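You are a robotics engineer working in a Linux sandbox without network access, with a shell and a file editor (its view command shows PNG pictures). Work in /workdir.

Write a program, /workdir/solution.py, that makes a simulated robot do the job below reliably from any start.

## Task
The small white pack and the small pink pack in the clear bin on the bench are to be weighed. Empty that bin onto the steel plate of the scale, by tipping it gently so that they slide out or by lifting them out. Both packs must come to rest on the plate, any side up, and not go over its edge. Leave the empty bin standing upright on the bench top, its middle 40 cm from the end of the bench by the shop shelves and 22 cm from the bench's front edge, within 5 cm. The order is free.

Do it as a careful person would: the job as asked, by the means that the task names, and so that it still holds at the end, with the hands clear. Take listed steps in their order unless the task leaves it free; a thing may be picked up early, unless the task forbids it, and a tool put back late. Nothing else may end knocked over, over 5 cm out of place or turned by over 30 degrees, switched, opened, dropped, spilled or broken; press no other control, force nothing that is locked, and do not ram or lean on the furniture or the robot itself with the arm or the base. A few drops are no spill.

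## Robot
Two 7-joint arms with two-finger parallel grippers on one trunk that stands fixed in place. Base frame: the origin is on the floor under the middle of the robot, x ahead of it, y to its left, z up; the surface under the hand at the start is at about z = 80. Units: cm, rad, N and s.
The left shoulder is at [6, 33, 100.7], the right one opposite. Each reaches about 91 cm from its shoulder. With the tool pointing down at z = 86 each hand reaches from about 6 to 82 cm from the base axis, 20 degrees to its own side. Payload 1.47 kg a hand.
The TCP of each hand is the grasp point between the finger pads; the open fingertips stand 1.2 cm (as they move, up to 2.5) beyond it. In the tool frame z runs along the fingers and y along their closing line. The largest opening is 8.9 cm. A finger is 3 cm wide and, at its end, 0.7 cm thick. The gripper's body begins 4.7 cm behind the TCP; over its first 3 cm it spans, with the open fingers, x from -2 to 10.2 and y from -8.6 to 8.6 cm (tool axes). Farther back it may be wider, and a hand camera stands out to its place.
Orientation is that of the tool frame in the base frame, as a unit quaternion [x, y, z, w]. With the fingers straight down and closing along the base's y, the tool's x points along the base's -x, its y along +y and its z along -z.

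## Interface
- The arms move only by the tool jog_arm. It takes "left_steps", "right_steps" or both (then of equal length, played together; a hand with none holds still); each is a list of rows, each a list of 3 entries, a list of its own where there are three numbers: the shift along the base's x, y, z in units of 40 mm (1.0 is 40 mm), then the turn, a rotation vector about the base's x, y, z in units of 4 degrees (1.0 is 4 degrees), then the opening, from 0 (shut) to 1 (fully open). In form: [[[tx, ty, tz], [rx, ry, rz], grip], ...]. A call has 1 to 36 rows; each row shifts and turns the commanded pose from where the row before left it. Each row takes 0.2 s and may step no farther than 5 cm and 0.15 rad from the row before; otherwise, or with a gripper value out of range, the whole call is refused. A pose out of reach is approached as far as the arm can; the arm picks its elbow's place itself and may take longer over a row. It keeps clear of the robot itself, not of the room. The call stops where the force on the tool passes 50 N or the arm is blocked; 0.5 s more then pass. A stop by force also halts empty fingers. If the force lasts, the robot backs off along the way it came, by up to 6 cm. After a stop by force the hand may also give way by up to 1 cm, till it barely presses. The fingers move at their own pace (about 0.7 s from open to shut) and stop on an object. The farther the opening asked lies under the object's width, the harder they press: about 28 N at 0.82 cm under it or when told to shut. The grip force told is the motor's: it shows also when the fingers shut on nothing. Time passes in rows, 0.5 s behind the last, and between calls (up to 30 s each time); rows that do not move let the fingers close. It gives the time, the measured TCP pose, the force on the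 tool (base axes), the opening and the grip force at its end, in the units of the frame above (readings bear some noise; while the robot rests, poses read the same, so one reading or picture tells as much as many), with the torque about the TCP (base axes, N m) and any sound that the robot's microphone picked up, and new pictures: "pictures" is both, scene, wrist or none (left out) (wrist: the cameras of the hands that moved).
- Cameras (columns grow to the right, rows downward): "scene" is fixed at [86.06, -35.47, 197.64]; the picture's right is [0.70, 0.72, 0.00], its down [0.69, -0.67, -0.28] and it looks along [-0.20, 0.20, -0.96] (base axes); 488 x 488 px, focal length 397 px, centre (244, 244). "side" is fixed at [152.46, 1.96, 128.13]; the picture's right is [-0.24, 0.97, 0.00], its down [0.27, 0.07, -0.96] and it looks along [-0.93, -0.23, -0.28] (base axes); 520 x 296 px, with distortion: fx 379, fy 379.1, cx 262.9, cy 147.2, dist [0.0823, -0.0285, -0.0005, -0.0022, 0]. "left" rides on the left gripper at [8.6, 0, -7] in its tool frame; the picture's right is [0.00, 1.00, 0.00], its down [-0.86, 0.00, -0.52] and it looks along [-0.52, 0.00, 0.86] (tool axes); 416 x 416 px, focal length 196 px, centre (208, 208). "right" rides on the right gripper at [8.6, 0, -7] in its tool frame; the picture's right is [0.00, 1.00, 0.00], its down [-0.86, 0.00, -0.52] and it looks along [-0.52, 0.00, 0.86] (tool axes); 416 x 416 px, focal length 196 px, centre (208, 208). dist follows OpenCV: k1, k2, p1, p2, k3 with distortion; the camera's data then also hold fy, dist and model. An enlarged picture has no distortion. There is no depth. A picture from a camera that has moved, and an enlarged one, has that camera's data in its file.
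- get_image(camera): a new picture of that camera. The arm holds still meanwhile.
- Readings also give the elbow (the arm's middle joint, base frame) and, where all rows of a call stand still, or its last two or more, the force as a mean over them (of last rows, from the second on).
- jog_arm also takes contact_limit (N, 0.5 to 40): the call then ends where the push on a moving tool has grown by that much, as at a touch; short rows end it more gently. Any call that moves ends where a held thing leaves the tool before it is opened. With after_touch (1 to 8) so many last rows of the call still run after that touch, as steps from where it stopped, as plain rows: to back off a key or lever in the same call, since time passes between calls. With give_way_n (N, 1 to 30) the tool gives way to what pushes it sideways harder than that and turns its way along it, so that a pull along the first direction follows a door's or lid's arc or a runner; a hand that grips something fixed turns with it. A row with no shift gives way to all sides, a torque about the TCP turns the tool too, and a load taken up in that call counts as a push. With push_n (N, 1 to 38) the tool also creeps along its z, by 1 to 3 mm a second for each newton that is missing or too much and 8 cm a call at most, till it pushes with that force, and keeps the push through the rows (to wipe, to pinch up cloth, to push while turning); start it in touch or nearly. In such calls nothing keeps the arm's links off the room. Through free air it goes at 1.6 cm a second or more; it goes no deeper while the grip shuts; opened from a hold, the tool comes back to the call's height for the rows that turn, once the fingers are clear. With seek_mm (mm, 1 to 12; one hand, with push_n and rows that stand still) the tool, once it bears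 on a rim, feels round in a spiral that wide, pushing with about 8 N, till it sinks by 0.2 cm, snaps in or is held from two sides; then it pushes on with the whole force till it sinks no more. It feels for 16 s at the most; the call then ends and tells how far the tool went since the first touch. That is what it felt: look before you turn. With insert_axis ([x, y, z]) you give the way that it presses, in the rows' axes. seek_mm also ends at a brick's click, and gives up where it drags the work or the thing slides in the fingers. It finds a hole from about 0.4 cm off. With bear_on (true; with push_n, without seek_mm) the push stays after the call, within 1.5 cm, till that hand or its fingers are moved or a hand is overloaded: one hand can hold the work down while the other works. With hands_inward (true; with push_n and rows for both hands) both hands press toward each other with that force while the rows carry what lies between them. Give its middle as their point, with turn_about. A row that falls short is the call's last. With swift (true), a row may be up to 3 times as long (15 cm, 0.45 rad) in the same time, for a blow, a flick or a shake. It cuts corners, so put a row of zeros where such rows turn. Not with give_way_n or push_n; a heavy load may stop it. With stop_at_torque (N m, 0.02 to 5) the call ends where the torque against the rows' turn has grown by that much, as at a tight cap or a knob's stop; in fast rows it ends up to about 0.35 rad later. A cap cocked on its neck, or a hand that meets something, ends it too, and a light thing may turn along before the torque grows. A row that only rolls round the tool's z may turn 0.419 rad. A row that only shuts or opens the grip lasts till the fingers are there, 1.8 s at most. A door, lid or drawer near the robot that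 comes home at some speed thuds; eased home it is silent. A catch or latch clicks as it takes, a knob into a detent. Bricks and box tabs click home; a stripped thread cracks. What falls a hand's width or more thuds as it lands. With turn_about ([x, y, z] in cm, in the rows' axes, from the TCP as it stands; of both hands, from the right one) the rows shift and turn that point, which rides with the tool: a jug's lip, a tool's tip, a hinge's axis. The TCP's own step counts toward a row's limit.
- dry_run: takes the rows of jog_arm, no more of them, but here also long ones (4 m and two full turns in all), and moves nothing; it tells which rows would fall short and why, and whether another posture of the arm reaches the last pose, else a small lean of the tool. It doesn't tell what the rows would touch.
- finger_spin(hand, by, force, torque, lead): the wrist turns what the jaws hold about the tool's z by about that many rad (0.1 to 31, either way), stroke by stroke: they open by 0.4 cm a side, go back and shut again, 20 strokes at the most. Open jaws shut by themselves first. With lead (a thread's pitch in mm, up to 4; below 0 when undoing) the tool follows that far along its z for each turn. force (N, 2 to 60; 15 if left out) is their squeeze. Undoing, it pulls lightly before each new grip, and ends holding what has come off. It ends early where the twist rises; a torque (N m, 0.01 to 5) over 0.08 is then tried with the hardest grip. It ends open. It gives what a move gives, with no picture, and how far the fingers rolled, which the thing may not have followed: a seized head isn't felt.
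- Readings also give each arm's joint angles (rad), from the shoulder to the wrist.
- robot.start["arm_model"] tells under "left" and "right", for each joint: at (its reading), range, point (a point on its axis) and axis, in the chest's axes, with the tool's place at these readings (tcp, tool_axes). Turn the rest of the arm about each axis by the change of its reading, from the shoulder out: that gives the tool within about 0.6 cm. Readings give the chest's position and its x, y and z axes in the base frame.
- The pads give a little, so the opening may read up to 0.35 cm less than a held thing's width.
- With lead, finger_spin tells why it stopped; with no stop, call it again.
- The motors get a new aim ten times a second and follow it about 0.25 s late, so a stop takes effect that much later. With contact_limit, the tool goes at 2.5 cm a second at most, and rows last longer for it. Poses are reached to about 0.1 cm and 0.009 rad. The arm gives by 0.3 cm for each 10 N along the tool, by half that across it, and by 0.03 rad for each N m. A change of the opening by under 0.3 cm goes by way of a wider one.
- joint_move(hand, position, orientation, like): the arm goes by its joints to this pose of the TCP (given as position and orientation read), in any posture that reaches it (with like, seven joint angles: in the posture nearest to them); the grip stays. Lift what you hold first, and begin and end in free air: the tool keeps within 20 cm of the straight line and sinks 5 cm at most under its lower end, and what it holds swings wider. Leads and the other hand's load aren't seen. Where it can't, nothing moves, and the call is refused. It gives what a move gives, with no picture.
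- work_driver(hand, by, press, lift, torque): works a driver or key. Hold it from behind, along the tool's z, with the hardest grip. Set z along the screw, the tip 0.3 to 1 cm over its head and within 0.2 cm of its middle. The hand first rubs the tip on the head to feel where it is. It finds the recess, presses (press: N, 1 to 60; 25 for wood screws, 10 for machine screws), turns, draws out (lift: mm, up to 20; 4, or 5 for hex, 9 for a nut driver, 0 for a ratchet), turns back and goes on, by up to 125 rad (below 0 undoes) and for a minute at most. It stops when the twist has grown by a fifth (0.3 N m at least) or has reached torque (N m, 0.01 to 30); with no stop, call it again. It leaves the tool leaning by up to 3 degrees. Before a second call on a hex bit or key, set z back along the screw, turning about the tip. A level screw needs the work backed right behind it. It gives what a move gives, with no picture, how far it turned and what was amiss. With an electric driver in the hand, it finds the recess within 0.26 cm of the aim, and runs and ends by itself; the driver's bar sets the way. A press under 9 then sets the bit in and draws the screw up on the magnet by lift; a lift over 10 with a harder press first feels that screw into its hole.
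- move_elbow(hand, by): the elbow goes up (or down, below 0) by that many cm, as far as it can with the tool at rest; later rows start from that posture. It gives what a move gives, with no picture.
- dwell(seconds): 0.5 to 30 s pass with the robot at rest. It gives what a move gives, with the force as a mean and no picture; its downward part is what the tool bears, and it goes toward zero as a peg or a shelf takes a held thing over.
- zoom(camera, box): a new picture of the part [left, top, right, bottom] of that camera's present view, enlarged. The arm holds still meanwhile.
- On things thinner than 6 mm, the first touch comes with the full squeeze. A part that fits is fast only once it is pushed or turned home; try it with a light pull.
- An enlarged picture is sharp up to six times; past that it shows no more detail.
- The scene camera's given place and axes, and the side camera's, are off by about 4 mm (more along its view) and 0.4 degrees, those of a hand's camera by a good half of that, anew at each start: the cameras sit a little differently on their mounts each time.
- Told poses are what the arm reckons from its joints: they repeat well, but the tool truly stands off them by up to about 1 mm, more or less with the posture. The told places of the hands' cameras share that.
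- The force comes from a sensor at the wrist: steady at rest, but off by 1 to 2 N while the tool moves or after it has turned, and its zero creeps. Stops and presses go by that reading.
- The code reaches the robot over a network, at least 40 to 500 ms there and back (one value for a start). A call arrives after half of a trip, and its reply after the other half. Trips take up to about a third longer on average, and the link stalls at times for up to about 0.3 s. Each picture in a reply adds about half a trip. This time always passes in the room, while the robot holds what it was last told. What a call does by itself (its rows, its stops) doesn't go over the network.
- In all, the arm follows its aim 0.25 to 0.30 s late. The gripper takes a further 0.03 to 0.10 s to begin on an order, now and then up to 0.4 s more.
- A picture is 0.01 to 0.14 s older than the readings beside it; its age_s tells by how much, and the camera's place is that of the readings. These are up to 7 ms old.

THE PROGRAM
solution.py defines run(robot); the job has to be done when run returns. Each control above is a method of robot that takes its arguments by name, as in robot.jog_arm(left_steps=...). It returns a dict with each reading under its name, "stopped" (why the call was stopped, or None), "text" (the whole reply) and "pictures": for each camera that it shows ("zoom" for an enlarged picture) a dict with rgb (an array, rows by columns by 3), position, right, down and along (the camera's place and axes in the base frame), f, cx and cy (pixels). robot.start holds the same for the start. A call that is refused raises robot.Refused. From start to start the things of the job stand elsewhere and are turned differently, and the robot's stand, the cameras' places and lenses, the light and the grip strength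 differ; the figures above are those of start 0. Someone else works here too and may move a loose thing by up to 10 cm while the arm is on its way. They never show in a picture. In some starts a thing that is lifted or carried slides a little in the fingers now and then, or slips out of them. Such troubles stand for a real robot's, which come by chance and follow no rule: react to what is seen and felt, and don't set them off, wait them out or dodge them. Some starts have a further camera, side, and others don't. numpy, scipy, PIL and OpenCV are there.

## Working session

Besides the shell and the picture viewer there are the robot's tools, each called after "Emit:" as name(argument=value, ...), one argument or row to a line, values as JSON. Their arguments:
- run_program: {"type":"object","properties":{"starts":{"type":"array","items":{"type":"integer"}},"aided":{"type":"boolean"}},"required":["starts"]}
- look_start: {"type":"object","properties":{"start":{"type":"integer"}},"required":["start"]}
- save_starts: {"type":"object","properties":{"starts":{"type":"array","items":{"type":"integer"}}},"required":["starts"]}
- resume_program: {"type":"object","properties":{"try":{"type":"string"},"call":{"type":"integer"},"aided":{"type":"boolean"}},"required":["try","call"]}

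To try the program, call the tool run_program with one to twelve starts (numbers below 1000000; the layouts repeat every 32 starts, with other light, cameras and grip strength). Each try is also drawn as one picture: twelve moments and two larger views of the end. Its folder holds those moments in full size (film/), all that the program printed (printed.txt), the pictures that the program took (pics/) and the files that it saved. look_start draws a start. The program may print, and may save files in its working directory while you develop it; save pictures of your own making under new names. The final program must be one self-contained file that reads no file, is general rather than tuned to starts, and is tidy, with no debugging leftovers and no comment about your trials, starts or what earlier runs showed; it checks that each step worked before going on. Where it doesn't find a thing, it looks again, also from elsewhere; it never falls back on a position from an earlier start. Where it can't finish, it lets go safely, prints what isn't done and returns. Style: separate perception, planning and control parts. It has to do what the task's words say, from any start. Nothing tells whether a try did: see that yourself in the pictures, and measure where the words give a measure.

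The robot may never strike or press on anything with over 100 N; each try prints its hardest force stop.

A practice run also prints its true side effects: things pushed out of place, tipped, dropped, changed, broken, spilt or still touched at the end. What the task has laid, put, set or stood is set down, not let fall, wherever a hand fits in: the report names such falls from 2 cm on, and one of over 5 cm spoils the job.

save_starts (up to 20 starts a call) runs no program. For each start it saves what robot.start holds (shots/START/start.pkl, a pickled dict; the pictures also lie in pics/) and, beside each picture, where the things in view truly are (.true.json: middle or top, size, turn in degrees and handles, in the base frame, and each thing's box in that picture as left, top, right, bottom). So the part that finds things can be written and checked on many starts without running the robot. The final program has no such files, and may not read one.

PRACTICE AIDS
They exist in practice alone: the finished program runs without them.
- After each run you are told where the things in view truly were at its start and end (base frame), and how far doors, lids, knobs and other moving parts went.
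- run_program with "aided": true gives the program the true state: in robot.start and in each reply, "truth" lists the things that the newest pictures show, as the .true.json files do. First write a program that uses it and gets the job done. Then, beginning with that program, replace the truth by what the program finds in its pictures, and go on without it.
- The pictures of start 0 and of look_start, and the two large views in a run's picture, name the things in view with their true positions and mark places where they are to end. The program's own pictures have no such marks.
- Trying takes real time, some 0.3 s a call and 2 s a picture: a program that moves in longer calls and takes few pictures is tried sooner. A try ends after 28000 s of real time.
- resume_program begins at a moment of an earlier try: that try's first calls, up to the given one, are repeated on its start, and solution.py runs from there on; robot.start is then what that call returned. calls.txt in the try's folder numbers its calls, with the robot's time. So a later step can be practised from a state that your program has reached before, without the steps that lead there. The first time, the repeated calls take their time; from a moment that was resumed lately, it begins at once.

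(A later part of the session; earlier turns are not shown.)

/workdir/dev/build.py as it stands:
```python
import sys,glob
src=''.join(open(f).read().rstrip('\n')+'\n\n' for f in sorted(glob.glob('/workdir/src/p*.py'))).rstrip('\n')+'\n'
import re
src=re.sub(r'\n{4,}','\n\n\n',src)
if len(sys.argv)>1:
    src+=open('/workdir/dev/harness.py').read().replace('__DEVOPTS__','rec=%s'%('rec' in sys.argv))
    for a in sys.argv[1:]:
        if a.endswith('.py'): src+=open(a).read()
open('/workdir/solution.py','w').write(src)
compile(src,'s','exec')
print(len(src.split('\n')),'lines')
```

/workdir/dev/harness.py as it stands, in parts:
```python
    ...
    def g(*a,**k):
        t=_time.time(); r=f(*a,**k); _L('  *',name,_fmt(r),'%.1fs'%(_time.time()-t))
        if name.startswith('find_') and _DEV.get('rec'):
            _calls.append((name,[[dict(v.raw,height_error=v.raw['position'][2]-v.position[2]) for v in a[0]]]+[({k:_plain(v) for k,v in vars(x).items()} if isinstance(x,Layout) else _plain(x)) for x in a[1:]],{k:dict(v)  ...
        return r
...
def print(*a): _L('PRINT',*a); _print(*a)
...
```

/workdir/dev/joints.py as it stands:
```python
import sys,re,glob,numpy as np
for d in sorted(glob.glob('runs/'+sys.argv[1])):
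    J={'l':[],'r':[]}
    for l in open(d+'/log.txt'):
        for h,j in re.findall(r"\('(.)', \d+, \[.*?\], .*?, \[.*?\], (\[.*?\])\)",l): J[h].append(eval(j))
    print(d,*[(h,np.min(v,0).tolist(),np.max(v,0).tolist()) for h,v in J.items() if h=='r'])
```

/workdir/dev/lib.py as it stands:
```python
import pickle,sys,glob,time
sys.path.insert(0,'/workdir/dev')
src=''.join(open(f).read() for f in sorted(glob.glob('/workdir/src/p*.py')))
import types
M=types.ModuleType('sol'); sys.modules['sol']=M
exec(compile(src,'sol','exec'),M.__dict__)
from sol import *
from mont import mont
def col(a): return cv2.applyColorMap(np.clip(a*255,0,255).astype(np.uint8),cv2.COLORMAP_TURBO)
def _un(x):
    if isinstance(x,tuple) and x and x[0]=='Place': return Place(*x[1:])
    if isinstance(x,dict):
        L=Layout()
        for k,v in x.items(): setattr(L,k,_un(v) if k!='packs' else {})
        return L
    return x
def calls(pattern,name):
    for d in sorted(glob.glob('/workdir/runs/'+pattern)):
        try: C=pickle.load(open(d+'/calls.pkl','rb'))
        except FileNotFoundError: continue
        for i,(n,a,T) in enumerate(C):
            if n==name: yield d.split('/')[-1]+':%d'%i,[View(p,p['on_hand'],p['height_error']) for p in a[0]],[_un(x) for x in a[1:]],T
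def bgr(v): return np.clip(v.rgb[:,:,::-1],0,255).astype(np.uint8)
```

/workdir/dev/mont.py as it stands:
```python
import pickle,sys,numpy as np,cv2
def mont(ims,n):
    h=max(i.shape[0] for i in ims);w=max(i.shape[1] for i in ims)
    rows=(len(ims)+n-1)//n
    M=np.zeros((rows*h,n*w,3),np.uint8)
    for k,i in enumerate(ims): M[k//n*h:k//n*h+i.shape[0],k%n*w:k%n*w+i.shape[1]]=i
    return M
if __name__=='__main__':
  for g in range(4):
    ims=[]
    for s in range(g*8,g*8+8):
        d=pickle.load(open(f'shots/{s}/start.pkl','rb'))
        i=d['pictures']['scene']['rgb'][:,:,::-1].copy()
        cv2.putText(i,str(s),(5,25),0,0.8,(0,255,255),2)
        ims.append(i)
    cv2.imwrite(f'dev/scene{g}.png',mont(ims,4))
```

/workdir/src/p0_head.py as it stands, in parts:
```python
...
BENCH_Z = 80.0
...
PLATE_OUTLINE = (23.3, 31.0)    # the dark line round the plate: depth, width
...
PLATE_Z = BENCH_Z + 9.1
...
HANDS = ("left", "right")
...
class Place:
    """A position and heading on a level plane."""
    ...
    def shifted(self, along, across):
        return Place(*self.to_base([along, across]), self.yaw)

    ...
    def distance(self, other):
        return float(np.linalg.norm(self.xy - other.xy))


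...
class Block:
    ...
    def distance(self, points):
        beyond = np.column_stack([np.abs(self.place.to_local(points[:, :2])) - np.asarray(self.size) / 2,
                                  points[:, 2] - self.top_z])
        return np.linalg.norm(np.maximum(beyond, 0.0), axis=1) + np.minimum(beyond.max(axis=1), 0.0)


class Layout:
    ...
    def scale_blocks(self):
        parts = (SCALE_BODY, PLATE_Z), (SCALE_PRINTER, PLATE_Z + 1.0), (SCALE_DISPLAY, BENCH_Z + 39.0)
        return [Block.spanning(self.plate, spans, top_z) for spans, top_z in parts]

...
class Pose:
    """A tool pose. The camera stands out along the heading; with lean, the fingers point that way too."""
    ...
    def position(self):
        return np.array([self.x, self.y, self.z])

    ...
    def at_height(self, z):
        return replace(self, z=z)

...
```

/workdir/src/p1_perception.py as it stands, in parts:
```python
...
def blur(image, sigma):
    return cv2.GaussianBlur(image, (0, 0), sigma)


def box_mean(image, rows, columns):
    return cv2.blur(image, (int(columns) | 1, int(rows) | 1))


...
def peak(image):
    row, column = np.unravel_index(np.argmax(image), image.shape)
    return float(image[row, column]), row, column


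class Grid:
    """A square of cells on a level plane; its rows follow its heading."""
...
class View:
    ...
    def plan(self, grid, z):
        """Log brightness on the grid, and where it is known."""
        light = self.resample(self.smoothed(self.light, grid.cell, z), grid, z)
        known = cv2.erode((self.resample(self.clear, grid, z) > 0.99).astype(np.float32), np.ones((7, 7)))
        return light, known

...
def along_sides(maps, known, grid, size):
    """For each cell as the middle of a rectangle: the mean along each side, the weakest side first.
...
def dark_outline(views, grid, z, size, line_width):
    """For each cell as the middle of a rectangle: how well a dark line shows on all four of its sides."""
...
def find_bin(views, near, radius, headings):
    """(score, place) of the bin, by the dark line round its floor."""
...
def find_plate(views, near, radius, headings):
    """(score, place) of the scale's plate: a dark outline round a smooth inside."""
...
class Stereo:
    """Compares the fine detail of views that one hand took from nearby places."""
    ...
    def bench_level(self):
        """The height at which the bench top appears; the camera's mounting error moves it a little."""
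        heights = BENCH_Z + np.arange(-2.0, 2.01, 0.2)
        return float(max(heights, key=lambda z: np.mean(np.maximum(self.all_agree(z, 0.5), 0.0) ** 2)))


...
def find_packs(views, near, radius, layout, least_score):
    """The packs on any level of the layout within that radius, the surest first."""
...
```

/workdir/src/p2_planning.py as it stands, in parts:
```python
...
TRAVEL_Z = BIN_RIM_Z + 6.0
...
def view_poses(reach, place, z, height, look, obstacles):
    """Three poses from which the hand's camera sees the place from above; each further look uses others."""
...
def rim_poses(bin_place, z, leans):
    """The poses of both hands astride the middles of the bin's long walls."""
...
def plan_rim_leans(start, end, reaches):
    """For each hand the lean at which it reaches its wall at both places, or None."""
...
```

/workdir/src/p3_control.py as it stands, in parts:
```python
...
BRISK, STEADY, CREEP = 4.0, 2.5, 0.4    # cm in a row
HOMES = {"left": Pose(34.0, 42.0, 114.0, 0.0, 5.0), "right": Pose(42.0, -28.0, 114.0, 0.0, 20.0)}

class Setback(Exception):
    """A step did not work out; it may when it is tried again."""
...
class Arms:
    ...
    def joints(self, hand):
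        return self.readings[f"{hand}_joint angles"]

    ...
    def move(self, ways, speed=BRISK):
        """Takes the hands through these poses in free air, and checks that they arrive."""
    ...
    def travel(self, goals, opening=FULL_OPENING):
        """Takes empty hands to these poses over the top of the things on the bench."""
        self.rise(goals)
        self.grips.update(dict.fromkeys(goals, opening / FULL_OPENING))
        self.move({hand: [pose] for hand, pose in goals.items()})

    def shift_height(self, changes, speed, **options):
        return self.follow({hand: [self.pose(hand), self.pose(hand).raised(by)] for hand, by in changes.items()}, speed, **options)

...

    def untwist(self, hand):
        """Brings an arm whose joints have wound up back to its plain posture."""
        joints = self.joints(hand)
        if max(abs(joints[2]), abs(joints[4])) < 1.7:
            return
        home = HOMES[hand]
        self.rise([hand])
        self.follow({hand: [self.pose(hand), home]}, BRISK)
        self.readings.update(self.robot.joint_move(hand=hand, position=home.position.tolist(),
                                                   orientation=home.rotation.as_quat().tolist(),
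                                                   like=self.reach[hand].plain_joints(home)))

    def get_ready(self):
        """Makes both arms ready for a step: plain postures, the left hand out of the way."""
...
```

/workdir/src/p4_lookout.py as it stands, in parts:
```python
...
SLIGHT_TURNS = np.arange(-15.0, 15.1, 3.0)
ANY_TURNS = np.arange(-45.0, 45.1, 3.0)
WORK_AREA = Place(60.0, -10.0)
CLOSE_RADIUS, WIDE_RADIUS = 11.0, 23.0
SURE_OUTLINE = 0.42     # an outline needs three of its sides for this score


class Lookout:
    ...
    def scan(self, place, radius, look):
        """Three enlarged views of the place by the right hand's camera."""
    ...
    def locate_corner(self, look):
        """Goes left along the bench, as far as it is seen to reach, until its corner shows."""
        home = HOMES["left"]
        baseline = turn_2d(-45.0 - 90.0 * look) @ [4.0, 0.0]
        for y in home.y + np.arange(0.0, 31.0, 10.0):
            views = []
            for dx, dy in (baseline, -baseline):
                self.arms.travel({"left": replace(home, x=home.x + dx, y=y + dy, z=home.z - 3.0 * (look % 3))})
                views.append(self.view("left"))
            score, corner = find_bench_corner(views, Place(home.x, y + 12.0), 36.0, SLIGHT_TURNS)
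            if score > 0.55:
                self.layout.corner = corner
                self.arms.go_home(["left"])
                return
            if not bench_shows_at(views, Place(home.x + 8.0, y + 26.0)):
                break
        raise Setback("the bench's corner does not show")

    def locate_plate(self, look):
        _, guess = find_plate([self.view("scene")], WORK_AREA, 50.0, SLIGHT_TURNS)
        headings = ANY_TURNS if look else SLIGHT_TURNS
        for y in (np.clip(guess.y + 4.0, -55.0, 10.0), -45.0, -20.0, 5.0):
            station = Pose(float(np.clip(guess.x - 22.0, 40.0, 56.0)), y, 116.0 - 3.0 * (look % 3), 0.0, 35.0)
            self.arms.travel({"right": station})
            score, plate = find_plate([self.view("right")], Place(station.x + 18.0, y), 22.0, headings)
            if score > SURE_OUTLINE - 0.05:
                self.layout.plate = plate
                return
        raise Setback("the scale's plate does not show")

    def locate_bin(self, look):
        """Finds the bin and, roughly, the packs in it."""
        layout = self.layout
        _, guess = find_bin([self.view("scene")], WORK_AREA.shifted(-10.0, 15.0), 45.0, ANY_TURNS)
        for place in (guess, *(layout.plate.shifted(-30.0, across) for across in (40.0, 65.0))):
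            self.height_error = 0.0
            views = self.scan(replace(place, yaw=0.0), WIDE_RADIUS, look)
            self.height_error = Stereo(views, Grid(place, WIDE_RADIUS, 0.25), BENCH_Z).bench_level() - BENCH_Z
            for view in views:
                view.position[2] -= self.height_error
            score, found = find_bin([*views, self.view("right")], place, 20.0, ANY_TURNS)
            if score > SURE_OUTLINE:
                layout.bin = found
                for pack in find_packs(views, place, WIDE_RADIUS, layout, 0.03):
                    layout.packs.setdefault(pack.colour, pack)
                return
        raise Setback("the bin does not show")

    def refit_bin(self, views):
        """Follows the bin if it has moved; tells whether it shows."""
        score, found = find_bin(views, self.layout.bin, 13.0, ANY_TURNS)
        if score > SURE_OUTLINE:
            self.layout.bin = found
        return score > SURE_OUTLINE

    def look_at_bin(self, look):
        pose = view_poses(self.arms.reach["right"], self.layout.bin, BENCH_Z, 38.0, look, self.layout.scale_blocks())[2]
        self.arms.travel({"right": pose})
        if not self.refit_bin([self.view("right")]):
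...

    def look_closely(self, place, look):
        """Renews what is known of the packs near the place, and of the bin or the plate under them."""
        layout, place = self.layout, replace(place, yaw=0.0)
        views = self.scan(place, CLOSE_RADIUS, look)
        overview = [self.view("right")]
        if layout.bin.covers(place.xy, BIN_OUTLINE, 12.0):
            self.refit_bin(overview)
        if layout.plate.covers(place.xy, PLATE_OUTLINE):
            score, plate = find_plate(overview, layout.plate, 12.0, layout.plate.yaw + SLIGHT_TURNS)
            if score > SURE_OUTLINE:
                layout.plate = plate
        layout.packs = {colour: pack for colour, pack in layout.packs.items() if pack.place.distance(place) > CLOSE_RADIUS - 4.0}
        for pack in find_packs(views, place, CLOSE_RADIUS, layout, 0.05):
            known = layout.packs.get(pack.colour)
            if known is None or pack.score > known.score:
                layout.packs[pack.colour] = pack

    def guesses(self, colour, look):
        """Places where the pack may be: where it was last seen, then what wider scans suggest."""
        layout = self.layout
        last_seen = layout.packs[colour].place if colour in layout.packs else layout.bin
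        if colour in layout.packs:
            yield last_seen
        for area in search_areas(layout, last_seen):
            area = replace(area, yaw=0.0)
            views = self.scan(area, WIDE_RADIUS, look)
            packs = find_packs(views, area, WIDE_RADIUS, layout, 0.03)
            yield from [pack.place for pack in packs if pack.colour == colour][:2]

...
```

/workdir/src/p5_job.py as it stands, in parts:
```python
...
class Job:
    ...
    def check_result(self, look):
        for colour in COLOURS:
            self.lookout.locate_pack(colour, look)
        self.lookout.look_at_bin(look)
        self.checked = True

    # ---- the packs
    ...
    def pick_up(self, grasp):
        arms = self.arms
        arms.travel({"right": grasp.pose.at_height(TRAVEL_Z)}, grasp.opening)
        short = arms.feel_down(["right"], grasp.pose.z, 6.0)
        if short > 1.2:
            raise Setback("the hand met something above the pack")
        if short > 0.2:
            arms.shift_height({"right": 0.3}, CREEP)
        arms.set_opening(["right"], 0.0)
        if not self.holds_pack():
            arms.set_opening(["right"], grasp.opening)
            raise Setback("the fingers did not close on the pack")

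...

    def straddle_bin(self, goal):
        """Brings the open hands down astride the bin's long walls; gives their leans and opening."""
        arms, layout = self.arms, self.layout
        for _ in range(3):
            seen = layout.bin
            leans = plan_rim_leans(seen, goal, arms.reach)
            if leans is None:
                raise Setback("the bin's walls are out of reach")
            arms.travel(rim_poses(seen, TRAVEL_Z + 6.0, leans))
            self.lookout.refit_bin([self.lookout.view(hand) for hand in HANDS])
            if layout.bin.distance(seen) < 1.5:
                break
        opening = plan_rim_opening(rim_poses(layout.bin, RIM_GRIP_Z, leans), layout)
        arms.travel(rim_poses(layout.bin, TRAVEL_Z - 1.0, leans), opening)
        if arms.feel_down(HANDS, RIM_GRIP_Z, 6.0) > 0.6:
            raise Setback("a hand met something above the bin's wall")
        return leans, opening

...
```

```bash
cd /workdir && python - <<'E'
p='src/p4_lookout.py'; s=open(p).read()
s=s.replace('''SURE_OUTLINE = 0.42     # an outline needs three of its sides for this score

''','''

def believable(fit, expected):
    """An outline counts if all its sides show, or if it shows faintly just where it is expected."""
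    score, place = fit
    return score > 0.6 or (score > 0.25 and place.distance(expected) < 2.5)

''')
a=s.index('    def locate_plate'); b=s.index('    def look_closely')
s=s[:a]+'''    def locate_plate(self, look):
        headings = ANY_TURNS if look else SLIGHT_TURNS
        _, guess = find_plate([self.view("scene")], WORK_AREA, 50.0, headings)
        for y in (np.clip(guess.y + 4.0, -55.0, 10.0), -45.0, -20.0, 5.0):
            station = Pose(float(np.clip(guess.x - 22.0, 40.0, 56.0)), y, 116.0 - 3.0 * (look % 3), 0.0, 35.0)
            self.arms.travel({"right": station})
            fit = find_plate([self.view("right")], Place(station.x + 18.0, y), 22.0, headings)
            if believable(fit, guess):
                self.layout.plate = fit[1]
                return
            guess = fit[1]
        raise Setback("the scale's plate does not show")

    def locate_bin(self, look):
        """Finds the bin and, roughly, the packs in it."""
        layout = self.layout
        _, guess = find_bin([self.view("scene")], WORK_AREA.shifted(-10.0, 15.0), 45.0, ANY_TURNS)
        for area in (guess, *(layout.plate.shifted(-30.0, across) for across in (40.0, 65.0))):
            area = replace(area, yaw=0.0)
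            views = self.scan(area, WIDE_RADIUS, look)
            self.calibrate(views, area)
            fit = find_bin([*views, self.view("right")], area, 20.0, ANY_TURNS)
            if believable(fit, guess):
                layout.bin = fit[1]
                for pack in find_packs(views, area, WIDE_RADIUS, layout, 0.05):
                    layout.packs.setdefault(pack.colour, pack)
                return
        raise Setback("the bin does not show")

    def calibrate(self, views, area):
        """Takes out the error in the camera's height, by where the bench top appears."""
        error = Stereo(views, Grid(area, WIDE_RADIUS, 0.25), BENCH_Z).bench_level() - BENCH_Z
        self.height_error += error
        for view in views:
            view.position[2] -= error

    def refit_bin(self, views):
        """Follows the bin if it has moved; tells whether it shows."""
        fit = find_bin(views, self.layout.bin, 13.0, ANY_TURNS)
        if not believable(fit, self.layout.bin):
            return False
        self.layout.bin = fit[1]
        return True

    def look_at_bin(self, look):
        pose = view_poses(self.arms.reach["right"], self.layout.bin, BENCH_Z, 38.0, look, self.layout.scale_blocks())[2]
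        self.arms.travel({"right": pose})
        if not self.refit_bin([self.view("right")]):
            self.locate_bin(look)

    def bin_stayed(self):
        """Whether both hands, above its walls, see the bin where it was last seen."""
        before = self.layout.bin
        return self.refit_bin([self.view(hand) for hand in HANDS]) and self.layout.bin.distance(before) < 2.5

'''+s[b:]
s=s.replace('''            score, plate = find_plate(overview, layout.plate, 12.0, layout.plate.yaw + SLIGHT_TURNS)
            if score > SURE_OUTLINE:
                layout.plate = plate
''','''            fit = find_plate(overview, layout.plate, 12.0, layout.plate.yaw + SLIGHT_TURNS)
            if believable(fit, layout.plate):
                layout.plate = fit[1]
''')
s=s.replace("find_packs(views, place, CLOSE_RADIUS, layout, 0.05)","find_packs(views, place, CLOSE_RADIUS, layout, 0.03)")
s=s.replace("packs = find_packs(views, area, WIDE_RADIUS, layout, 0.03)","packs = find_packs(views, area, WIDE_RADIUS, layout, -0.01)")
s=s.replace("if score > 0.55:","if score > 0.52:")
open(p,'w').write(s)

p='src/p5_job.py'; s=open(p).read()
s=s.replace('''        self.lookout.look_at_bin(look)
        leans, opening = self.straddle_bin(goal)
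''','''        leans, opening = self.straddle_bin(goal, look)
''')
a=s.index('    def straddle_bin'); b=s.index('        opening = plan_rim_opening')
s=s[:a]+'''    def straddle_bin(self, goal, look):
        """Brings the open hands down astride the bin's long walls; gives their leans and opening."""
        arms, layout = self.arms, self.layout
        for _ in range(3):
            arms.get_ready()
            self.lookout.look_at_bin(look)
            leans = plan_rim_leans(layout.bin, goal, arms.reach)
            if leans is None:
                raise Setback("the bin's walls are out of reach")
            arms.travel(rim_poses(layout.bin, TRAVEL_Z + 8.0, leans))
            if self.lookout.bin_stayed():
                break
'''+s[b:]
s=s.replace('''        arms.travel({"right": grasp.pose.at_height(TRAVEL_Z)}, grasp.opening)
''','''        arms.travel({"right": grasp.pose.at_height(TRAVEL_Z)}, grasp.opening)
        arms.raise_elbow("right")
''')
open(p,'w').write(s)
p='src/p3_control.py'; s=open(p).read()
s=s.replace('''    def untwist(self, hand):''','''    def raise_elbow(self, hand):
        self.readings.update(self.robot.move_elbow(hand=hand, by=15.0))

    def untwist(self, hand):''')
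s=s.replace("Pose(34.0, 42.0, 114.0, 0.0, 5.0)","Pose(32.0, 44.0, 114.0, 0.0, 5.0)")
open(p,'w').write(s)
E
python dev/build.py dev rec
```

```text
1356 lines
```

Emit:
run_program(
  starts=[35,39],
  aided=true,
)

```text
start 35: the program ran to its end; ended at 179 s after 102 calls; force stops 0; side effects: none; picture: runs/011_start35/film.png
truly, at the start (base frame, cm): milk biscuit pack middle [49.0, 3.0, 81.9], turned -90.0 degrees; scale platter top [83.0, -44.0, 89.1], turned -90.0 degrees; peach biscuit pack middle [62.0, 3.0, 81.9], turned -90.0 degrees; rose cake bin middle [54.9, 3.0, 86.2], turned -90.0 degrees; weighing bench top [41.0, -21.0, 80.0], turned -90.0 degrees; calculator middle [42.0, -35.0, 81.0], turned -90.0 degrees; bars key middle [64.2, -31.9, 88.0], slid to -0.0 (shut 0.0, open 0.3); bags key middle [64.2, -36.8, 88.0], slid to -0.0 (shut 0.0, open 0.3)
truly, at the end (base frame, cm): milk biscuit pack middle [79.4, -38.6, 90.6], turned -89.0 degrees; scale platter top [83.0, -44.0, 89.1], turned -90.0 degrees; peach biscuit pack middle [80.7, -49.2, 90.6], turned -89.0 degrees; rose cake bin middle [48.0, 28.2, 86.2], turned -91.0 degrees; weighing bench top [41.0, -21.0, 80.0], turned -90.0 degrees; calculator middle [42.0, -35.0, 81.0], turned -90.0 degrees; bars key middle [64.2, -31.9, 88.0], slid to -0.0 (shut 0.0, open 0.3); bags key middle [64.2, -36.8, 88.0], slid to -0.0 (shut 0.0, open 0.3); crackers key middle [64.2, -41.8, 88.0], slid to -0.0 (shut 0.0, open 0.3); tare key middle [64.2, -46.7, 88.0], slid to -0.0 (shut 0.0, open 0.3); print key middle [64.2, -51.7, 88.0], slid to -0.0 (shut 0.0, open 0.3); scale power switch middle [65.4, -56.3, 88.5], slid to 2.4 (shut 0.0, open 2.4)
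truly, parts that move: bars key slides from 0 (shut) to 3 (open) mm: -0 at the start, -0 to -0 on the way, -0 at the end; bags key slides from 0 (shut) to 3 (open) mm: -0 at the start, -0 to -0 on the way, -0 at the end; crackers key slides from 0 (shut) to 3 (open) mm: -0 at the start, -0 to -0 on the way, -0 at the end; tare key slides from 0 (shut) to 3 (open) mm: -0 at the start, -0 to -0 on the way, -0 at the end; print key slides from 0 (shut) to 3 (open) mm: -0 at the start, -0 to -0 on the way, -0 at the end; scale power switch slides from 0 (shut) to 24 (open) mm: 24 at the start, 24 to 24 on the way, 24 at the end; scale platter slides from -2 (shut) to 6 (open) mm: 0 at the start, 0 to 0.1 on the way, 0 at the end; label roll lid turns from 0 (shut) to 105 (open) degrees: -0 at the start, -0 to -0 on the way, -0 at the end
Both packs lie on the plate, and the empty bin stands at its place.

start 39: the program ran to its end; ended at 206 s after 101 calls; force stops 0; side effects: none; picture: runs/011_start39/film.png
truly, at the start (base frame, cm): milk biscuit pack middle [35.6, -2.0, 81.9], turned -90.0 degrees; scale platter top [78.0, -39.0, 89.1], turned -90.0 degrees; peach biscuit pack middle [48.6, -2.0, 81.9], turned -90.0 degrees; rose cake bin middle [41.5, -2.0, 86.2], turned -90.0 degrees; weighing bench top [36.0, -16.0, 80.0], turned -90.0 degrees; bars key middle [59.2, -26.9, 88.0], slid to -0.0 (shut 0.0, open 0.3); bags key middle [59.2, -31.8, 88.0], slid to -0.0 (shut 0.0, open 0.3); crackers key middle [59.2, -36.8, 88.0], slid to -0.0 (shut 0.0, open 0.3); tare key middle [59.2, -41.7, 88.0], slid to -0.0 (shut 0.0, open 0.3); calculator middle [28.6, -40.0, 81.0], turned -90.0 degrees; print key middle [59.2, -46.7, 88.0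], slid to -0.0 (shut 0.0, open 0.3); scale power switch middle [60.4, -51.3, 88.5], slid to 2.4 (shut 0.0, open 2.4); price scale middle [76.1, -44.0, 99.2], turned -90.0 degrees
truly, at the end (base frame, cm): milk biscuit pack middle [75.7, -33.6, 90.6], turned -90.0 degrees; scale platter top [78.0, -39.0, 89.1], turned -90.0 degrees; peach biscuit pack middle [75.9, -44.0, 90.6], turned -90.0 degrees; rose cake bin middle [43.8, 34.7, 86.2], turned -90.0 degrees; weighing bench top [36.0, -16.0, 80.0], turned -90.0 degrees; bars key middle [59.2, -26.9, 88.0], slid to -0.0 (shut 0.0, open 0.3); bags key middle [59.2, -31.8, 88.0], slid to -0.0 (shut 0.0, open 0.3); crackers key middle [59.2, -36.8, 88.0], slid to -0.0 (shut 0.0, open 0.3); tare key middle [59.2, -41.7, 88.0], slid to -0.0 (shut 0.0, open 0.3); print key middle [59.2, -46.7, 88.0], slid to -0.0 (shut 0.0, open 0.3); calculator middle [28.6, -40.0, 81.0], turned -90.0 degrees; scale power switch middle [60.4, -51.3, 88.5], slid to 2.4 (shut 0.0, open 2.4); price scale middle [76.1, -44.0, 99.2], turned -90.0 degrees
truly, parts that move: bars key slides from 0 (shut) to 3 (open) mm: -0 at the start, -0 to -0 on the way, -0 at the end; bags key slides from 0 (shut) to 3 (open) mm: -0 at the start, -0 to -0 on the way, -0 at the end; crackers key slides from 0 (shut) to 3 (open) mm: -0 at the start, -0 to -0 on the way, -0 at the end; tare key slides from 0 (shut) to 3 (open) mm: -0 at the start, -0 to -0 on the way, -0 at the end; print key slides from 0 (shut) to 3 (open) mm: -0 at the start, -0 to -0 on the way, -0 at the end; scale power switch slides from 0 (shut) to 24 (open) mm: 24 at the start, 24 to 24 on the way, 24 at the end; scale platter slides from -2 (shut) to 6 (open) mm: 0 at the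 start, 0 to 0.1 on the way, 0 at the end; label roll lid turns from 0 (shut) to 105 (open) degrees: -0 at the start, -0 to -0 on the way, -0 at the end
Both packs lie on the plate, and the empty bin stands at its place.
```

```bash
cd /workdir && cat > dev/sum.sh <<'E'
for d in runs/$1; do echo "== $d"; grep -E "find_|plan_|PRINT|joint_move|>>|INJ|Error|TRUTH.*XX" $d/log.txt | grep -v "changed by as much\|plan_rim" | sed -E 's/ [0-9.]+s$//; s/  \* (find|plan)_//; s/ w4.7//g; s/\(.r., 0.*//; s/ span 4.7 open 7.7//' | tr '\n' ';' | cut -c1-${2:-1500}; echo; done
E
bash dev/sum.sh '011*'; python dev/joints.py '011*'; grep -A9 move_elbow runs/011_start39/log.txt | cut -c1-170 | tail -24
```

```text
== runs/011_start35
bench_corner [0.75, (27.0,68.6,-1.2)];plate [0.79, (83.0,-43.3,1.2)];plate [0.60, (82.8,-44.2,0.6)];bin [0.95, (54.8,3.4,0.0)];bin [0.85, (54.8,2.8,0.0)];packs [pink(61.8,2.9,0.0) z80.4 s0.32, white(49.0,2.9,0.0) z80.4 s0.17];bin [0.86, (54.8,2.6,0.6)];packs [pink(61.8,2.9,0.0) z80.4 s0.46];grasp G[P(61.5,2.9,83.3,-0,15)];set_down P(80.0,-49.2,92.3,1,20);     >> right hand out of reach, approached as far as the arm can: row 1;plate [0.86, (83.1,-44.2,-0.0)];packs [pink(80.5,-49.5,0.0) z89.1 s0.45];bin [0.87, (54.8,2.8,0.6)];packs [white(48.8,3.1,0.0) z80.4 s0.26];grasp G[P(48.5,3.1,83.3,-0,15)];set_down P(78.8,-38.7,92.0,-0,15);     >> right hand out of reach, approached as far as the arm can: row 1;plate [0.86, (83.1,-44.2,-0.0)];packs [pink(80.3,-49.2,0.0) z89.1 s0.27, white(79.0,-39.2,0.0) z89.1 s0.24];67 joint_move 118.2  ;bin [0.81, (54.8,2.8,0.0)];bin [0.82, (55.0,2.8,0.0)];bin [0.83, (48.0,27.8,-1.2)];plate [0.91, (82.8,-44.2,0.6)];packs [pink(80.5,-49.5,0.0) z89.1 s0.46, white(79.0,-39.0,15.0) z89.1 s0.19];plate [0.83, (83.1,-44.2,-0.0)];packs [pink(80.3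,-49.2,0.0) z89.1 s0.31, white(79.0,-39.4,0.0) z89.1 s0.24];bin [0.89, (48.0,27.8,-1.8)];PRINT Both packs lie on the plate, and the empty bin stands at its place.;

== runs/011_start39
bench_corner [0.78, (22.0,74.5,0.0)];plate [0.47, (78.0,-39.0,0.0)];plate [0.28, (78.5,-39.0,0.0)];bin [0.96, (41.0,-2.0,0.0)];bin [0.88, (41.8,-1.8,0.0)];packs [pink(48.5,-1.8,0.0) z80.4 s0.35, white(35.8,-1.8,0.0) z80.4 s0.17];bin [0.79, (41.8,-1.8,-0.6)];packs [pink(48.8,-2.0,0.0) z80.4 s0.44];grasp G[P(48.5,-2.0,83.3,0,15)];set_down P(75.7,-44.0,92.0,0,15);     >> right hand out of reach, approached as far as the arm can: row 1;plate [0.55, (78.3,-39.0,0.6)];packs [pink(75.7,-43.8,0.0) z89.1 s0.51];bin [0.82, (41.8,-2.0,0.0)];packs [white(35.8,-1.5,0.0) z80.4 s0.28];grasp G[P(35.5,-1.5,83.3,-0,15)];set_down P(75.4,-33.5,92.0,1,15);     >> right hand out of reach, approached as far as the arm can: row 1;plate [0.76, (78.3,-39.0,-0.0)];packs [pink(75.9,-43.5,0.0) z89.1 s0.39, white(75.7,-33.5,10.0) z89.1 s0.34];bin [0.79, (41.8,-1.8,-0.6)];bin [0.55, (41.8,-1.6,0.6)];bin [0.91, (44.3,34.7,-0.6)];plate [0.67, (78.3,-39.0,-0.0)];packs [pink(75.7,-44.0,0.0) z89.1 s0.52, white(75.7,-33.8,15.0) z89.1 s0.26];plate [0.76, (78.3,-39.0,-0.0)];packs [pink(75.9,-43.5,0.0) z89.1 s0.39, white(75.7,-33.8,5.0) z89.1 s0.34];bin [0.92, (44.3,34.7,-0.6)];PRINT Both packs lie on the plate, and the empty bin stands at its place.;

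runs/011_start35 ('r', [-2.9, -0.9, -0.3, 0.9, -0.7, 0.5, -0.5], [0.9, 0.9, 3.0, 2.4, 0.7, 1.4, 1.3])
runs/011_start39 ('r', [-0.5, -1.2, -0.4, 1.1, -0.7, 0.5, -0.4], [1.1, 0.7, 1.1, 2.6, 0.6, 1.5, 1.4])
26 move_elbow 46.6  ('r', 0, [48.49, -1.95, 98.41], 7.68, [-1.7, 4.0, 0.3], [0.3, 0.0, 0.4, 2.0, -0.2, 0.9, 0.8])
     >> right hand out of reach, approached as far as the arm can: row 1
27 jog_arm 54.7 {'contact_limit': 6.0} ('r', 36, [48.45, -1.91, 84.42], 7.68, [0.1, 0.0, 0.2], [0.3, 0.3, 0.4, 2.2, -0.5, 0.6, 1.0])
28 jog_arm 56.4 {'contact_limit': 6.0} ('r', 4, [48.5, -1.97, 83.18], 7.68, [0.0, 0.1, 0.0], [0.3, 0.3, 0.4, 2.2, -0.5, 0.5, 1.1])
29 jog_arm 58.4  ('r', 1, [48.51, -1.98, 83.19], 4.72, [0.0, 0.0, 0.0], [0.3, 0.3, 0.4, 2.2, -0.5, 0.5, 1.1])
30 jog_arm 60.6  ('r', 7, [48.49, -1.96, 94.79], 4.72, [0.2, 0.0, -0.3], [0.3, 0.1, 0.4, 2.1, -0.3, 0.8, 0.9])
  TRUTH [('peac', [48.6, -2.0, 93.5], -90.0, 90)]
31 jog_arm 66.3  ('r', 24, [75.74, -43.98, 94.36], 4.72, [0.2, 0.1, -0.2], [-0.3, 0.7, 0.2, 1.3, -0.1, 1.0, -0.1])
  TRUTH [('peac', [75.8, -44.0, 91.9], -90.0, 84), ('roun', [72.0, -76.0, 81.0], -78.0, 90)]
32 jog_arm 68.5 {'contact_limit': 3.0} ('r', 10, [75.74, -43.97, 93.2], 4.72, [-0.2, -0.1, 0.8], [-0.3, 0.7, 0.2, 1.3, -0.1, 0.9, -0.1])
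--
50 move_elbow 97.3  ('r', 0, [35.46, -1.49, 98.38], 7.68, [0.2, 0.2, 0.1], [0.5, -0.3, 0.4, 2.3, -0.1, 0.9, 0.9])
     >> right hand out of reach, approached as far as the arm can: row 1
51 jog_arm 105.5 {'contact_limit': 6.0} ('r', 36, [35.41, -1.48, 84.41], 7.68, [0.0, -0.3, 0.2], [0.4, -0.0, 0.5, 2.5, -0.4, 0.5, 1.2])
52 jog_arm 107.2 {'contact_limit': 6.0} ('r', 4, [35.45, -1.53, 83.22], 7.68, [0.0, 0.0, 0.0], [0.4, 0.0, 0.4, 2.5, -0.4, 0.5, 1.3])
53 jog_arm 109.2  ('r', 1, [35.44, -1.52, 83.23], 4.72, [0.0, 0.2, 0.0], [0.4, 0.0, 0.4, 2.5, -0.4, 0.5, 1.3])
  TRUTH [('milk', [35.6, -1.5, 81.9], -90.0, 90)]
54 jog_arm 111.6  ('r', 7, [35.51, -1.48, 94.47], 4.72, [0.1, 0.1, -0.2], [0.5, -0.2, 0.4, 2.4, -0.2, 0.8, 1.0])
  TRUTH [('milk', [35.7, -1.5, 93.1], -90.0, 90)]
55 jog_arm 117.5  ('r', 25, [75.43, -33.55, 94.35], 4.72, [0.0, 0.2, -0.1], [-0.1, 0.6, 0.1, 1.3, -0.1, 0.9, 0.0])
  TRUTH [('milk', [75.6, -33.6, 93.0], -90.0, 90)]
```

```bash
cd /workdir && grep -E "jog_arm|elbow|joint_move" runs/011_start35/log.txt | sed -n 22,46p | sed -E "s/\[-?[0-9.]+, -?[0-9.]+, -?[0-9.]+\], \[/[/2" | cut -c1-150; ls src dev | tr '\n' ' '
```

```text
35 jog_arm 63.3  ('r', 7, [66.44, -53.63, 109.14], 8.88, [-0.1, 0.6, -0.1], [-0.6, 0.2, 0.3, 1.5, 0.1, 1.0, -0.4])
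37 jog_arm 65.0  ('r', 5, [66.51, -44.71, 109.15], 8.88, [0.3, 0.0, 0.0], [-0.5, 0.2, 0.3, 1.7, 0.0, 0.9, -0.2])
39 jog_arm 66.7  ('r', 5, [74.35, -49.24, 109.17], 8.88, [-0.4, 0.1, 0.1], [-0.5, 0.5, 0.3, 1.2, -0.1, 1.0, -0.2])
42 jog_arm 72.0  ('r', 18, [35.49, -1.59, 99.98], 8.88, [0.1, -0.1, 0.2], [-0.1, -0.6, 1.0, 2.4, 0.3, 0.8, 0.7])
44 jog_arm 73.9  ('r', 5, [35.51, 7.4, 100.07], 8.88, [0.5, 0.2, 0.2], [-0.4, -0.5, 1.4, 2.1, 0.2, 0.9, 0.9])
46 jog_arm 75.6  ('r', 5, [43.41, 2.85, 99.97], 8.88, [0.2, 0.2, 0.0], [-0.6, -0.4, 1.4, 2.1, 0.1, 0.8, 0.7])
49 jog_arm 79.0  ('r', 4, [48.57, 3.19, 98.47], 7.68, [-0.2, 0.1, 0.1], [-1.3, -0.4, 1.9, 1.9, 0.2, 0.9, 0.6])
50 move_elbow 80.8  ('r', 0, [48.56, 3.21, 98.48], 7.68, [0.1, -0.2, 0.0], [-2.2, -0.2, 3.0, 1.9, -0.2, 0.9, 0.9])
51 jog_arm 88.7 {'contact_limit': 6.0} ('r', 36, [48.54, 3.18, 84.41], 7.68, [-0.2, 0.0, 0.0], [-1.9, -0.4, 2.6, 2.1, 0.0, 0.6, 0.8])
52 jog_arm 90.1 {'contact_limit': 6.0} ('r', 4, [48.55, 3.18, 83.28], 7.68, [0.1, -0.2, 0.1], [-1.9, -0.4, 2.6, 2.1, 0.0, 0.5, 0.8])
53 jog_arm 91.8  ('r', 1, [48.58, 3.19, 83.21], 4.76, [0.1, -0.2, -0.1], [-1.9, -0.4, 2.6, 2.1, 0.0, 0.5, 0.8])
54 jog_arm 93.9  ('r', 7, [48.52, 3.11, 94.47], 4.76, [0.2, -0.1, -0.5], [-1.8, -0.2, 2.6, 2.0, -0.1, 0.8, 0.8])
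55 jog_arm 99.3  ('r', 24, [78.86, -38.63, 94.37], 4.76, [0.0, 0.2, -0.5], [-2.9, -0.9, 2.4, 1.0, 0.6, 1.1, -0.3])
56 jog_arm 101.8 {'contact_limit': 3.0} ('r', 10, [78.8, -38.68, 91.87], 4.76, [-0.2, 0.0, 0.8], [-2.8, -0.9, 2.4, 1.1, 0.7, 1.1, -0.4])
57 jog_arm 102.8  ('r', 1, [78.8, -38.69, 91.86], 6.72, [-0.2, 0.0, -0.1], [-2.8, -0.9, 2.4, 1.1, 0.7, 1.1, -0.4])
58 jog_arm 104.4  ('r', 5, [78.83, -38.64, 98.48], 6.72, [0.1, 0.1, 0.0], [-2.9, -0.9, 2.4, 0.9, 0.7, 1.3, -0.3])
59 jog_arm 106.4  ('r', 7, [65.12, -43.15, 109.0], 8.88, [-0.1, 0.3, -0.3], [-2.4, -0.2, 2.1, 1.7, 0.3, 0.9, -0.4])
61 jog_arm 108.2  ('r', 5, [65.27, -34.25, 109.22], 8.88, [-0.1, 0.0, -0.3], [-2.1, -0.1, 2.0, 1.8, 0.2, 0.9, -0.1])
63 jog_arm 109.9  ('r', 5, [73.21, -38.63, 109.1], 8.88, [0.3, 0.3, -0.2], [-2.6, -0.5, 2.2, 1.4, 0.6, 1.1, -0.4])
66 jog_arm 114.1  ('r', 11, [41.92, -28.12, 114.0], 8.88, [0.0, -0.2, 0.1], [-2.3, 0.8, 2.7, 2.2, -0.5, 1.3, 0.5])
67 joint_move 118.2  ('r', 0, [41.96, -27.95, 114.02], 8.88, [-0.1, 0.1, -0.3], [0.1, -0.6, 0.0, 2.2, -0.0, 1.2, 0.2])
68 jog_arm 120.8  ('r', 10, [48.25, 2.75, 108.06], 8.88, [-0.2, 0.3, 0.3], [0.2, 0.0, 0.6, 1.8, -0.4, 1.0, 1.0])
70 jog_arm 125.1  ('l', 12, [54.66, 15.83, 106.39], 8.88, [0.7, 0.0, 0.5], [0.3, -0.0, 0.1, 1.8, -0.1, 1.2, 0.4]) ('r', 12, [54.6, -10.31, 106.29], 8.
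73 jog_arm 127.6  ('l', 5, [54.77, 15.97, 97.29], 5.48, [0.9, -0.2, 0.1], [0.3, 0.0, 0.1, 2.0, -0.1, 0.9, 0.4]) ('r', 5, [54.89, -10.35, 97.38], 5.48,
74 jog_arm 132.3 {'contact_limit': 6.0} ('l', 20, [54.83, 15.97, 90.37], 5.48, [-0.1, 0.1, -0.2], [0.3, 0.1, 0.1, 2.1, -0.1, 0.7, 0.4]) ('r', 20, [54.
dev: aided_v1.py build.py e1.py e2.py e3.py e4.py e5.py e6.py geo.py harness.py joints.py lib.py mont.py o.png scene0.png scene1.png scene2.png scene3.png showpk.py sum.sh t1.py t2.py t3.py t4.py t5.py trace.py v1.py v2.py v3.py  src: p0_head.py p1_perception.py p2_planning.py p3_control.py p4_lookout.py p5_job.py 
```

```bash
cd /workdir && cat src/p5_job.py
```

```text
# ======================================================================================
# The job
# ======================================================================================

MOST_TRIES = 6          # of each step
LEAST_PACK_SPAN = 2.3
WALL_SPANS = (0.15, 1.0)
LEAST_BIN_WEIGHT = 4.0


class Job:
    def __init__(self, robot):
        self.robot = robot
        self.layout = Layout()
        self.arms = Arms(robot)
        self.lookout = Lookout(robot, self.arms, self.layout)
        self.checked = False

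    def open_steps(self):
        """What can be done next, by name, from what was last seen."""
        layout, steps = self.layout, {}
        if layout.corner is None:
            steps["find the bench's corner"] = self.lookout.locate_corner
        if layout.plate is None:
            return {**steps, "find the scale": self.lookout.locate_plate}
        if layout.bin is None:
            return {**steps, "find the bin": self.lookout.locate_bin}
        for colour in COLOURS:
            if not layout.on_plate(colour):
                steps[f"lay the {colour} pack on the plate"] = partial(self.lay_on_plate, colour)
        if layout.corner is not None and not layout.bin_is_placed() and not any(map(layout.in_bin, COLOURS)):
            steps["stand the bin at its place"] = self.place_bin
        if not steps and not self.checked:
            steps["check the result"] = self.check_result
        return steps

    def work(self):
        """Works through the open steps, the least often tried first; gives those that remain."""
        tries = Counter()
        while steps := {name: step for name, step in self.open_steps().items() if tries[name] < MOST_TRIES}:
            name = min(steps, key=lambda name: tries[name] // 2)
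            try:
                self.arms.get_ready()
                steps[name](tries[name])
            except (Setback, self.robot.Refused) as setback:
                print(f"Could not yet {name}: {setback}.")
                self.arms.let_go()
            tries[name] += 1
        return list(self.open_steps())

    def check_result(self, look):
        for colour in COLOURS:
            self.lookout.locate_pack(colour, look)
        self.lookout.look_at_bin(look)
        self.checked = True

    # ---- the packs

    def lay_on_plate(self, colour, attempt):
        layout, reach = self.layout, self.arms.reach["right"]
        self.checked = False
        pack = self.lookout.locate_pack(colour, attempt)
        if layout.on_plate(colour):
            return
        grasp = plan_grasp(pack, layout, reach, attempt // 2)
        if grasp is None:
            self.make_reachable(pack, attempt)
            return
        target = plan_set_down(grasp, colour, layout, reach)
        if target is None:
            raise Setback("no free place on the plate is in reach")
        self.pick_up(grasp)
        try:
            self.carry(colour, plan_carry(grasp.pose, target, colour, layout))
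        except Setback:
            self.put_back(grasp)
            raise
        self.set_down(target)
        layout.packs[colour] = replace(pack, place=Place(target.x, target.y))
        self.lookout.locate_pack(colour, attempt)
        if not layout.on_plate(colour):
            raise Setback("the pack does not lie on the plate")

    def holds_pack(self):
        return self.arms.grips_something("right") and self.arms.opening("right") > LEAST_PACK_SPAN

    def pick_up(self, grasp):
        arms = self.arms
        arms.travel({"right": grasp.pose.at_height(TRAVEL_Z)}, grasp.opening)
        arms.raise_elbow("right")
        short = arms.feel_down(["right"], grasp.pose.z, 6.0)
        if short > 1.2:
            raise Setback("the hand met something above the pack")
        if short > 0.2:
            arms.shift_height({"right": 0.3}, CREEP)
        arms.set_opening(["right"], 0.0)
        if not self.holds_pack():
            arms.set_opening(["right"], grasp.opening)
            raise Setback("the fingers did not close on the pack")

    def carry(self, colour, way):
        try:
            self.arms.move({"right": way[:1]}, STEADY)
            if self.holds_pack():
                self.arms.move({"right": way[1:]}, STEADY)
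        finally:
            hand = self.arms.pose("right")
            self.layout.packs[colour] = replace(self.layout.packs[colour], place=Place(hand.x, hand.y))
        if not self.holds_pack():
            raise Setback("the pack slipped out of the fingers")

    def put_back(self, grasp):
        if self.holds_pack():
            self.arms.rise(["right"])
            self.arms.move({"right": [grasp.pose.at_height(TRAVEL_Z)]}, STEADY)
            self.set_down(grasp.pose)

    def set_down(self, pose):
        """Lowers the pack until it touches, and lets go. A touch far too high is felt for once more."""
        arms = self.arms
        if arms.feel_down(["right"], pose.z - 0.7, 3.0) > 2.2 and self.holds_pack():
            arms.feel_down(["right"], pose.z - 0.7, 4.0)
        arms.set_opening(["right"], max(arms.opening("right"), PACK_WIDTH) + 2.0)
        arms.rise(["right"])

    def make_reachable(self, pack, attempt):
        """Draws a pack out of a corner of the bin, or brings the bin nearer if the pack is too far away."""
        arms, reach = self.arms, self.arms.reach["right"]
        if not self.layout.in_bin(pack.colour):
            raise Setback("the hand has no room to take the pack")
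        stroke = plan_drag(pack, self.layout, reach)
        if stroke is None:
            self.move_bin(plan_nearer_place(self.layout, reach), attempt)
            return
        start, end = stroke
        arms.travel({"right": start.at_height(TRAVEL_Z)}, 0.0)
        if arms.feel_down(["right"], start.z - 1.0, 3.0) > 2.5:
            raise Setback("the hand met something above the pack")
        arms.follow({"right": [start, end]}, CREEP, contact_limit=12.0)
        arms.rise(["right"])

    # ---- the bin

    def place_bin(self, attempt):
        self.checked = False
        self.move_bin(self.layout.bin_goal, attempt)
        if not self.layout.bin_is_placed():
            raise Setback("the bin does not stand at its place")

    def move_bin(self, goal, look):
        """Carries the bin by both long walls, just above the bench, and looks where it then stands."""
        arms = self.arms
        leans, opening = self.straddle_bin(goal, look)
        way = [rim_poses(place, RIM_GRIP_Z, leans) for place in plan_bin_way(self.layout.bin, goal, self.layout)]
        grip_z = arms.pose("right").z
        try:
            self.lift_bin()
            stopped = arms.follow({hand: [poses[hand] for poses in way] for hand in HANDS}, STEADY)
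            if stopped:
                raise Setback(f"the carrying was stopped: {stopped}")
        finally:
            self.lower_bin(grip_z)
            middle = np.mean([arms.pose(hand).to_base(PAD_POINT)[:2] for hand in HANDS], axis=0)
            self.layout.bin = Place(*middle, arms.pose("right").yaw)
            arms.set_opening(HANDS, opening)
            arms.rise(HANDS)
        arms.go_home(["left"])
        self.lookout.look_at_bin(look)

    def straddle_bin(self, goal, look):
        """Brings the open hands down astride the bin's long walls; gives their leans and opening."""
        arms, layout = self.arms, self.layout
        for _ in range(3):
            arms.get_ready()
            self.lookout.look_at_bin(look)
            leans = plan_rim_leans(layout.bin, goal, arms.reach)
            if leans is None:
                raise Setback("the bin's walls are out of reach")
            arms.travel(rim_poses(layout.bin, TRAVEL_Z + 8.0, leans))
            if self.lookout.bin_stayed():
                break
        opening = plan_rim_opening(rim_poses(layout.bin, RIM_GRIP_Z, leans), layout)
        arms.travel(rim_poses(layout.bin, TRAVEL_Z - 1.0, leans), opening)
        if arms.feel_down(HANDS, RIM_GRIP_Z, 6.0) > 0.6:
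            raise Setback("a hand met something above the bin's wall")
        return leans, opening

    def lift_bin(self):
        arms = self.arms
        arms.hold_still(HANDS)
        unloaded = sum(map(arms.upward_force, HANDS))
        arms.set_opening(HANDS, 0.0)
        if not all(WALL_SPANS[0] < arms.opening(hand) < WALL_SPANS[1] for hand in HANDS):
            raise Setback("the fingers did not close on both walls")
        stopped = arms.shift_height(dict.fromkeys(HANDS, BIN_LIFT), CREEP)
        arms.hold_still(HANDS)
        if stopped or not all(map(arms.grips_something, HANDS)) or unloaded - sum(map(arms.upward_force, HANDS)) < LEAST_BIN_WEIGHT:
            raise Setback("the bin did not come up in both hands")

    def lower_bin(self, grip_z):
        """Lowers the bin onto the bench; where it has slid in one hand, the other side follows alone."""
        arms = self.arms
        if arms.pose("right").z > grip_z + 0.3 and arms.feel_down(HANDS, grip_z - 0.1, 8.0) > 0.5:
            arms.feel_down([min(HANDS, key=arms.upward_force)], grip_z - 0.1, 6.0)


def run(robot):
    job = Job(robot)
    undone = job.work()
    job.arms.go_home(HANDS)
    if undone:
        print("Not done: " + "; ".join(undone) + ".")
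    else:
        print("Both packs lie on the plate, and the empty bin stands at its place.")
```

```bash
cd /workdir && python - <<'E'
p='src/p5_job.py'; s=open(p).read()
s=s.replace('''        arms.raise_elbow("right")
''','')
open(p,'w').write(s)
p='src/p3_control.py'; s=open(p).read()
s=s.replace('''    def raise_elbow(self, hand):
        self.readings.update(self.robot.move_elbow(hand=hand, by=15.0))
''','''    def keep_elbow_up(self, hand):
        """Raises an elbow that has begun to swing out, before the upper arm turns over."""
        if 0.8 < abs(self.joints(hand)[2]) < np.pi / 2:
            self.readings.update(self.robot.move_elbow(hand=hand, by=15.0))
''')
s=s.replace('''        self.move({hand: [pose] for hand, pose in goals.items()})
''','''        self.move({hand: [pose] for hand, pose in goals.items()})
        for hand in goals:
            self.keep_elbow_up(hand)
''')
open(p,'w').write(s)
E
cat > dev/v4.py <<'E'
from lib import *
ims=[];seen={}
for name,V,a,T in list(calls('011_start39','find_plate'))+list(calls('010_start[65]','find_plate')):
    r=name.split(':')[0]; seen[r]=seen.get(r,0)+1
    if seen[r]!=2: continue
    pl=Place(*T['scale platter']['top'][:2]); g=Grid(pl,19,0.25); l,k=V[0].plan(g,PLATE_Z)
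    f=lambda i: cv2.resize(np.ascontiguousarray(i[::-1,::-1]),(400,400),interpolation=cv2.INTER_NEAREST)
    detail=box_mean(np.abs(blur(l,0.7)-blur(l,1.8)),3,3); sm=k*np.clip(2-detail/0.008,0,1)
    print(name,peak(dark_outline(V,g,PLATE_Z+.2,PLATE_OUTLINE,.8))[0],along_sides([sm,sm],k,g,np.array(PLATE_OUTLINE)-4)[:,g.half,g.half])
    ims+=[cv2.resize(bgr(V[0]),(400,400)),f(cv2.cvtColor(np.clip(np.exp(l)-12,0,255).astype(np.uint8),cv2.COLOR_GRAY2BGR)),f(col(sm))]
cv2.imwrite('dev/o.png',mont(ims,3))
E
python dev/v4.py
```

```text
Traceback (most recent call last):
  File "/workdir/dev/v4.py", line 6, in <module>
    pl=Place(*T['scale platter']['top'][:2]); g=Grid(pl,19,0.25); l,k=V[0].plan(g,PLATE_Z)
              ~~~~~~~~~~~~~~~~~~^^^^^^^
KeyError: 'top'
```

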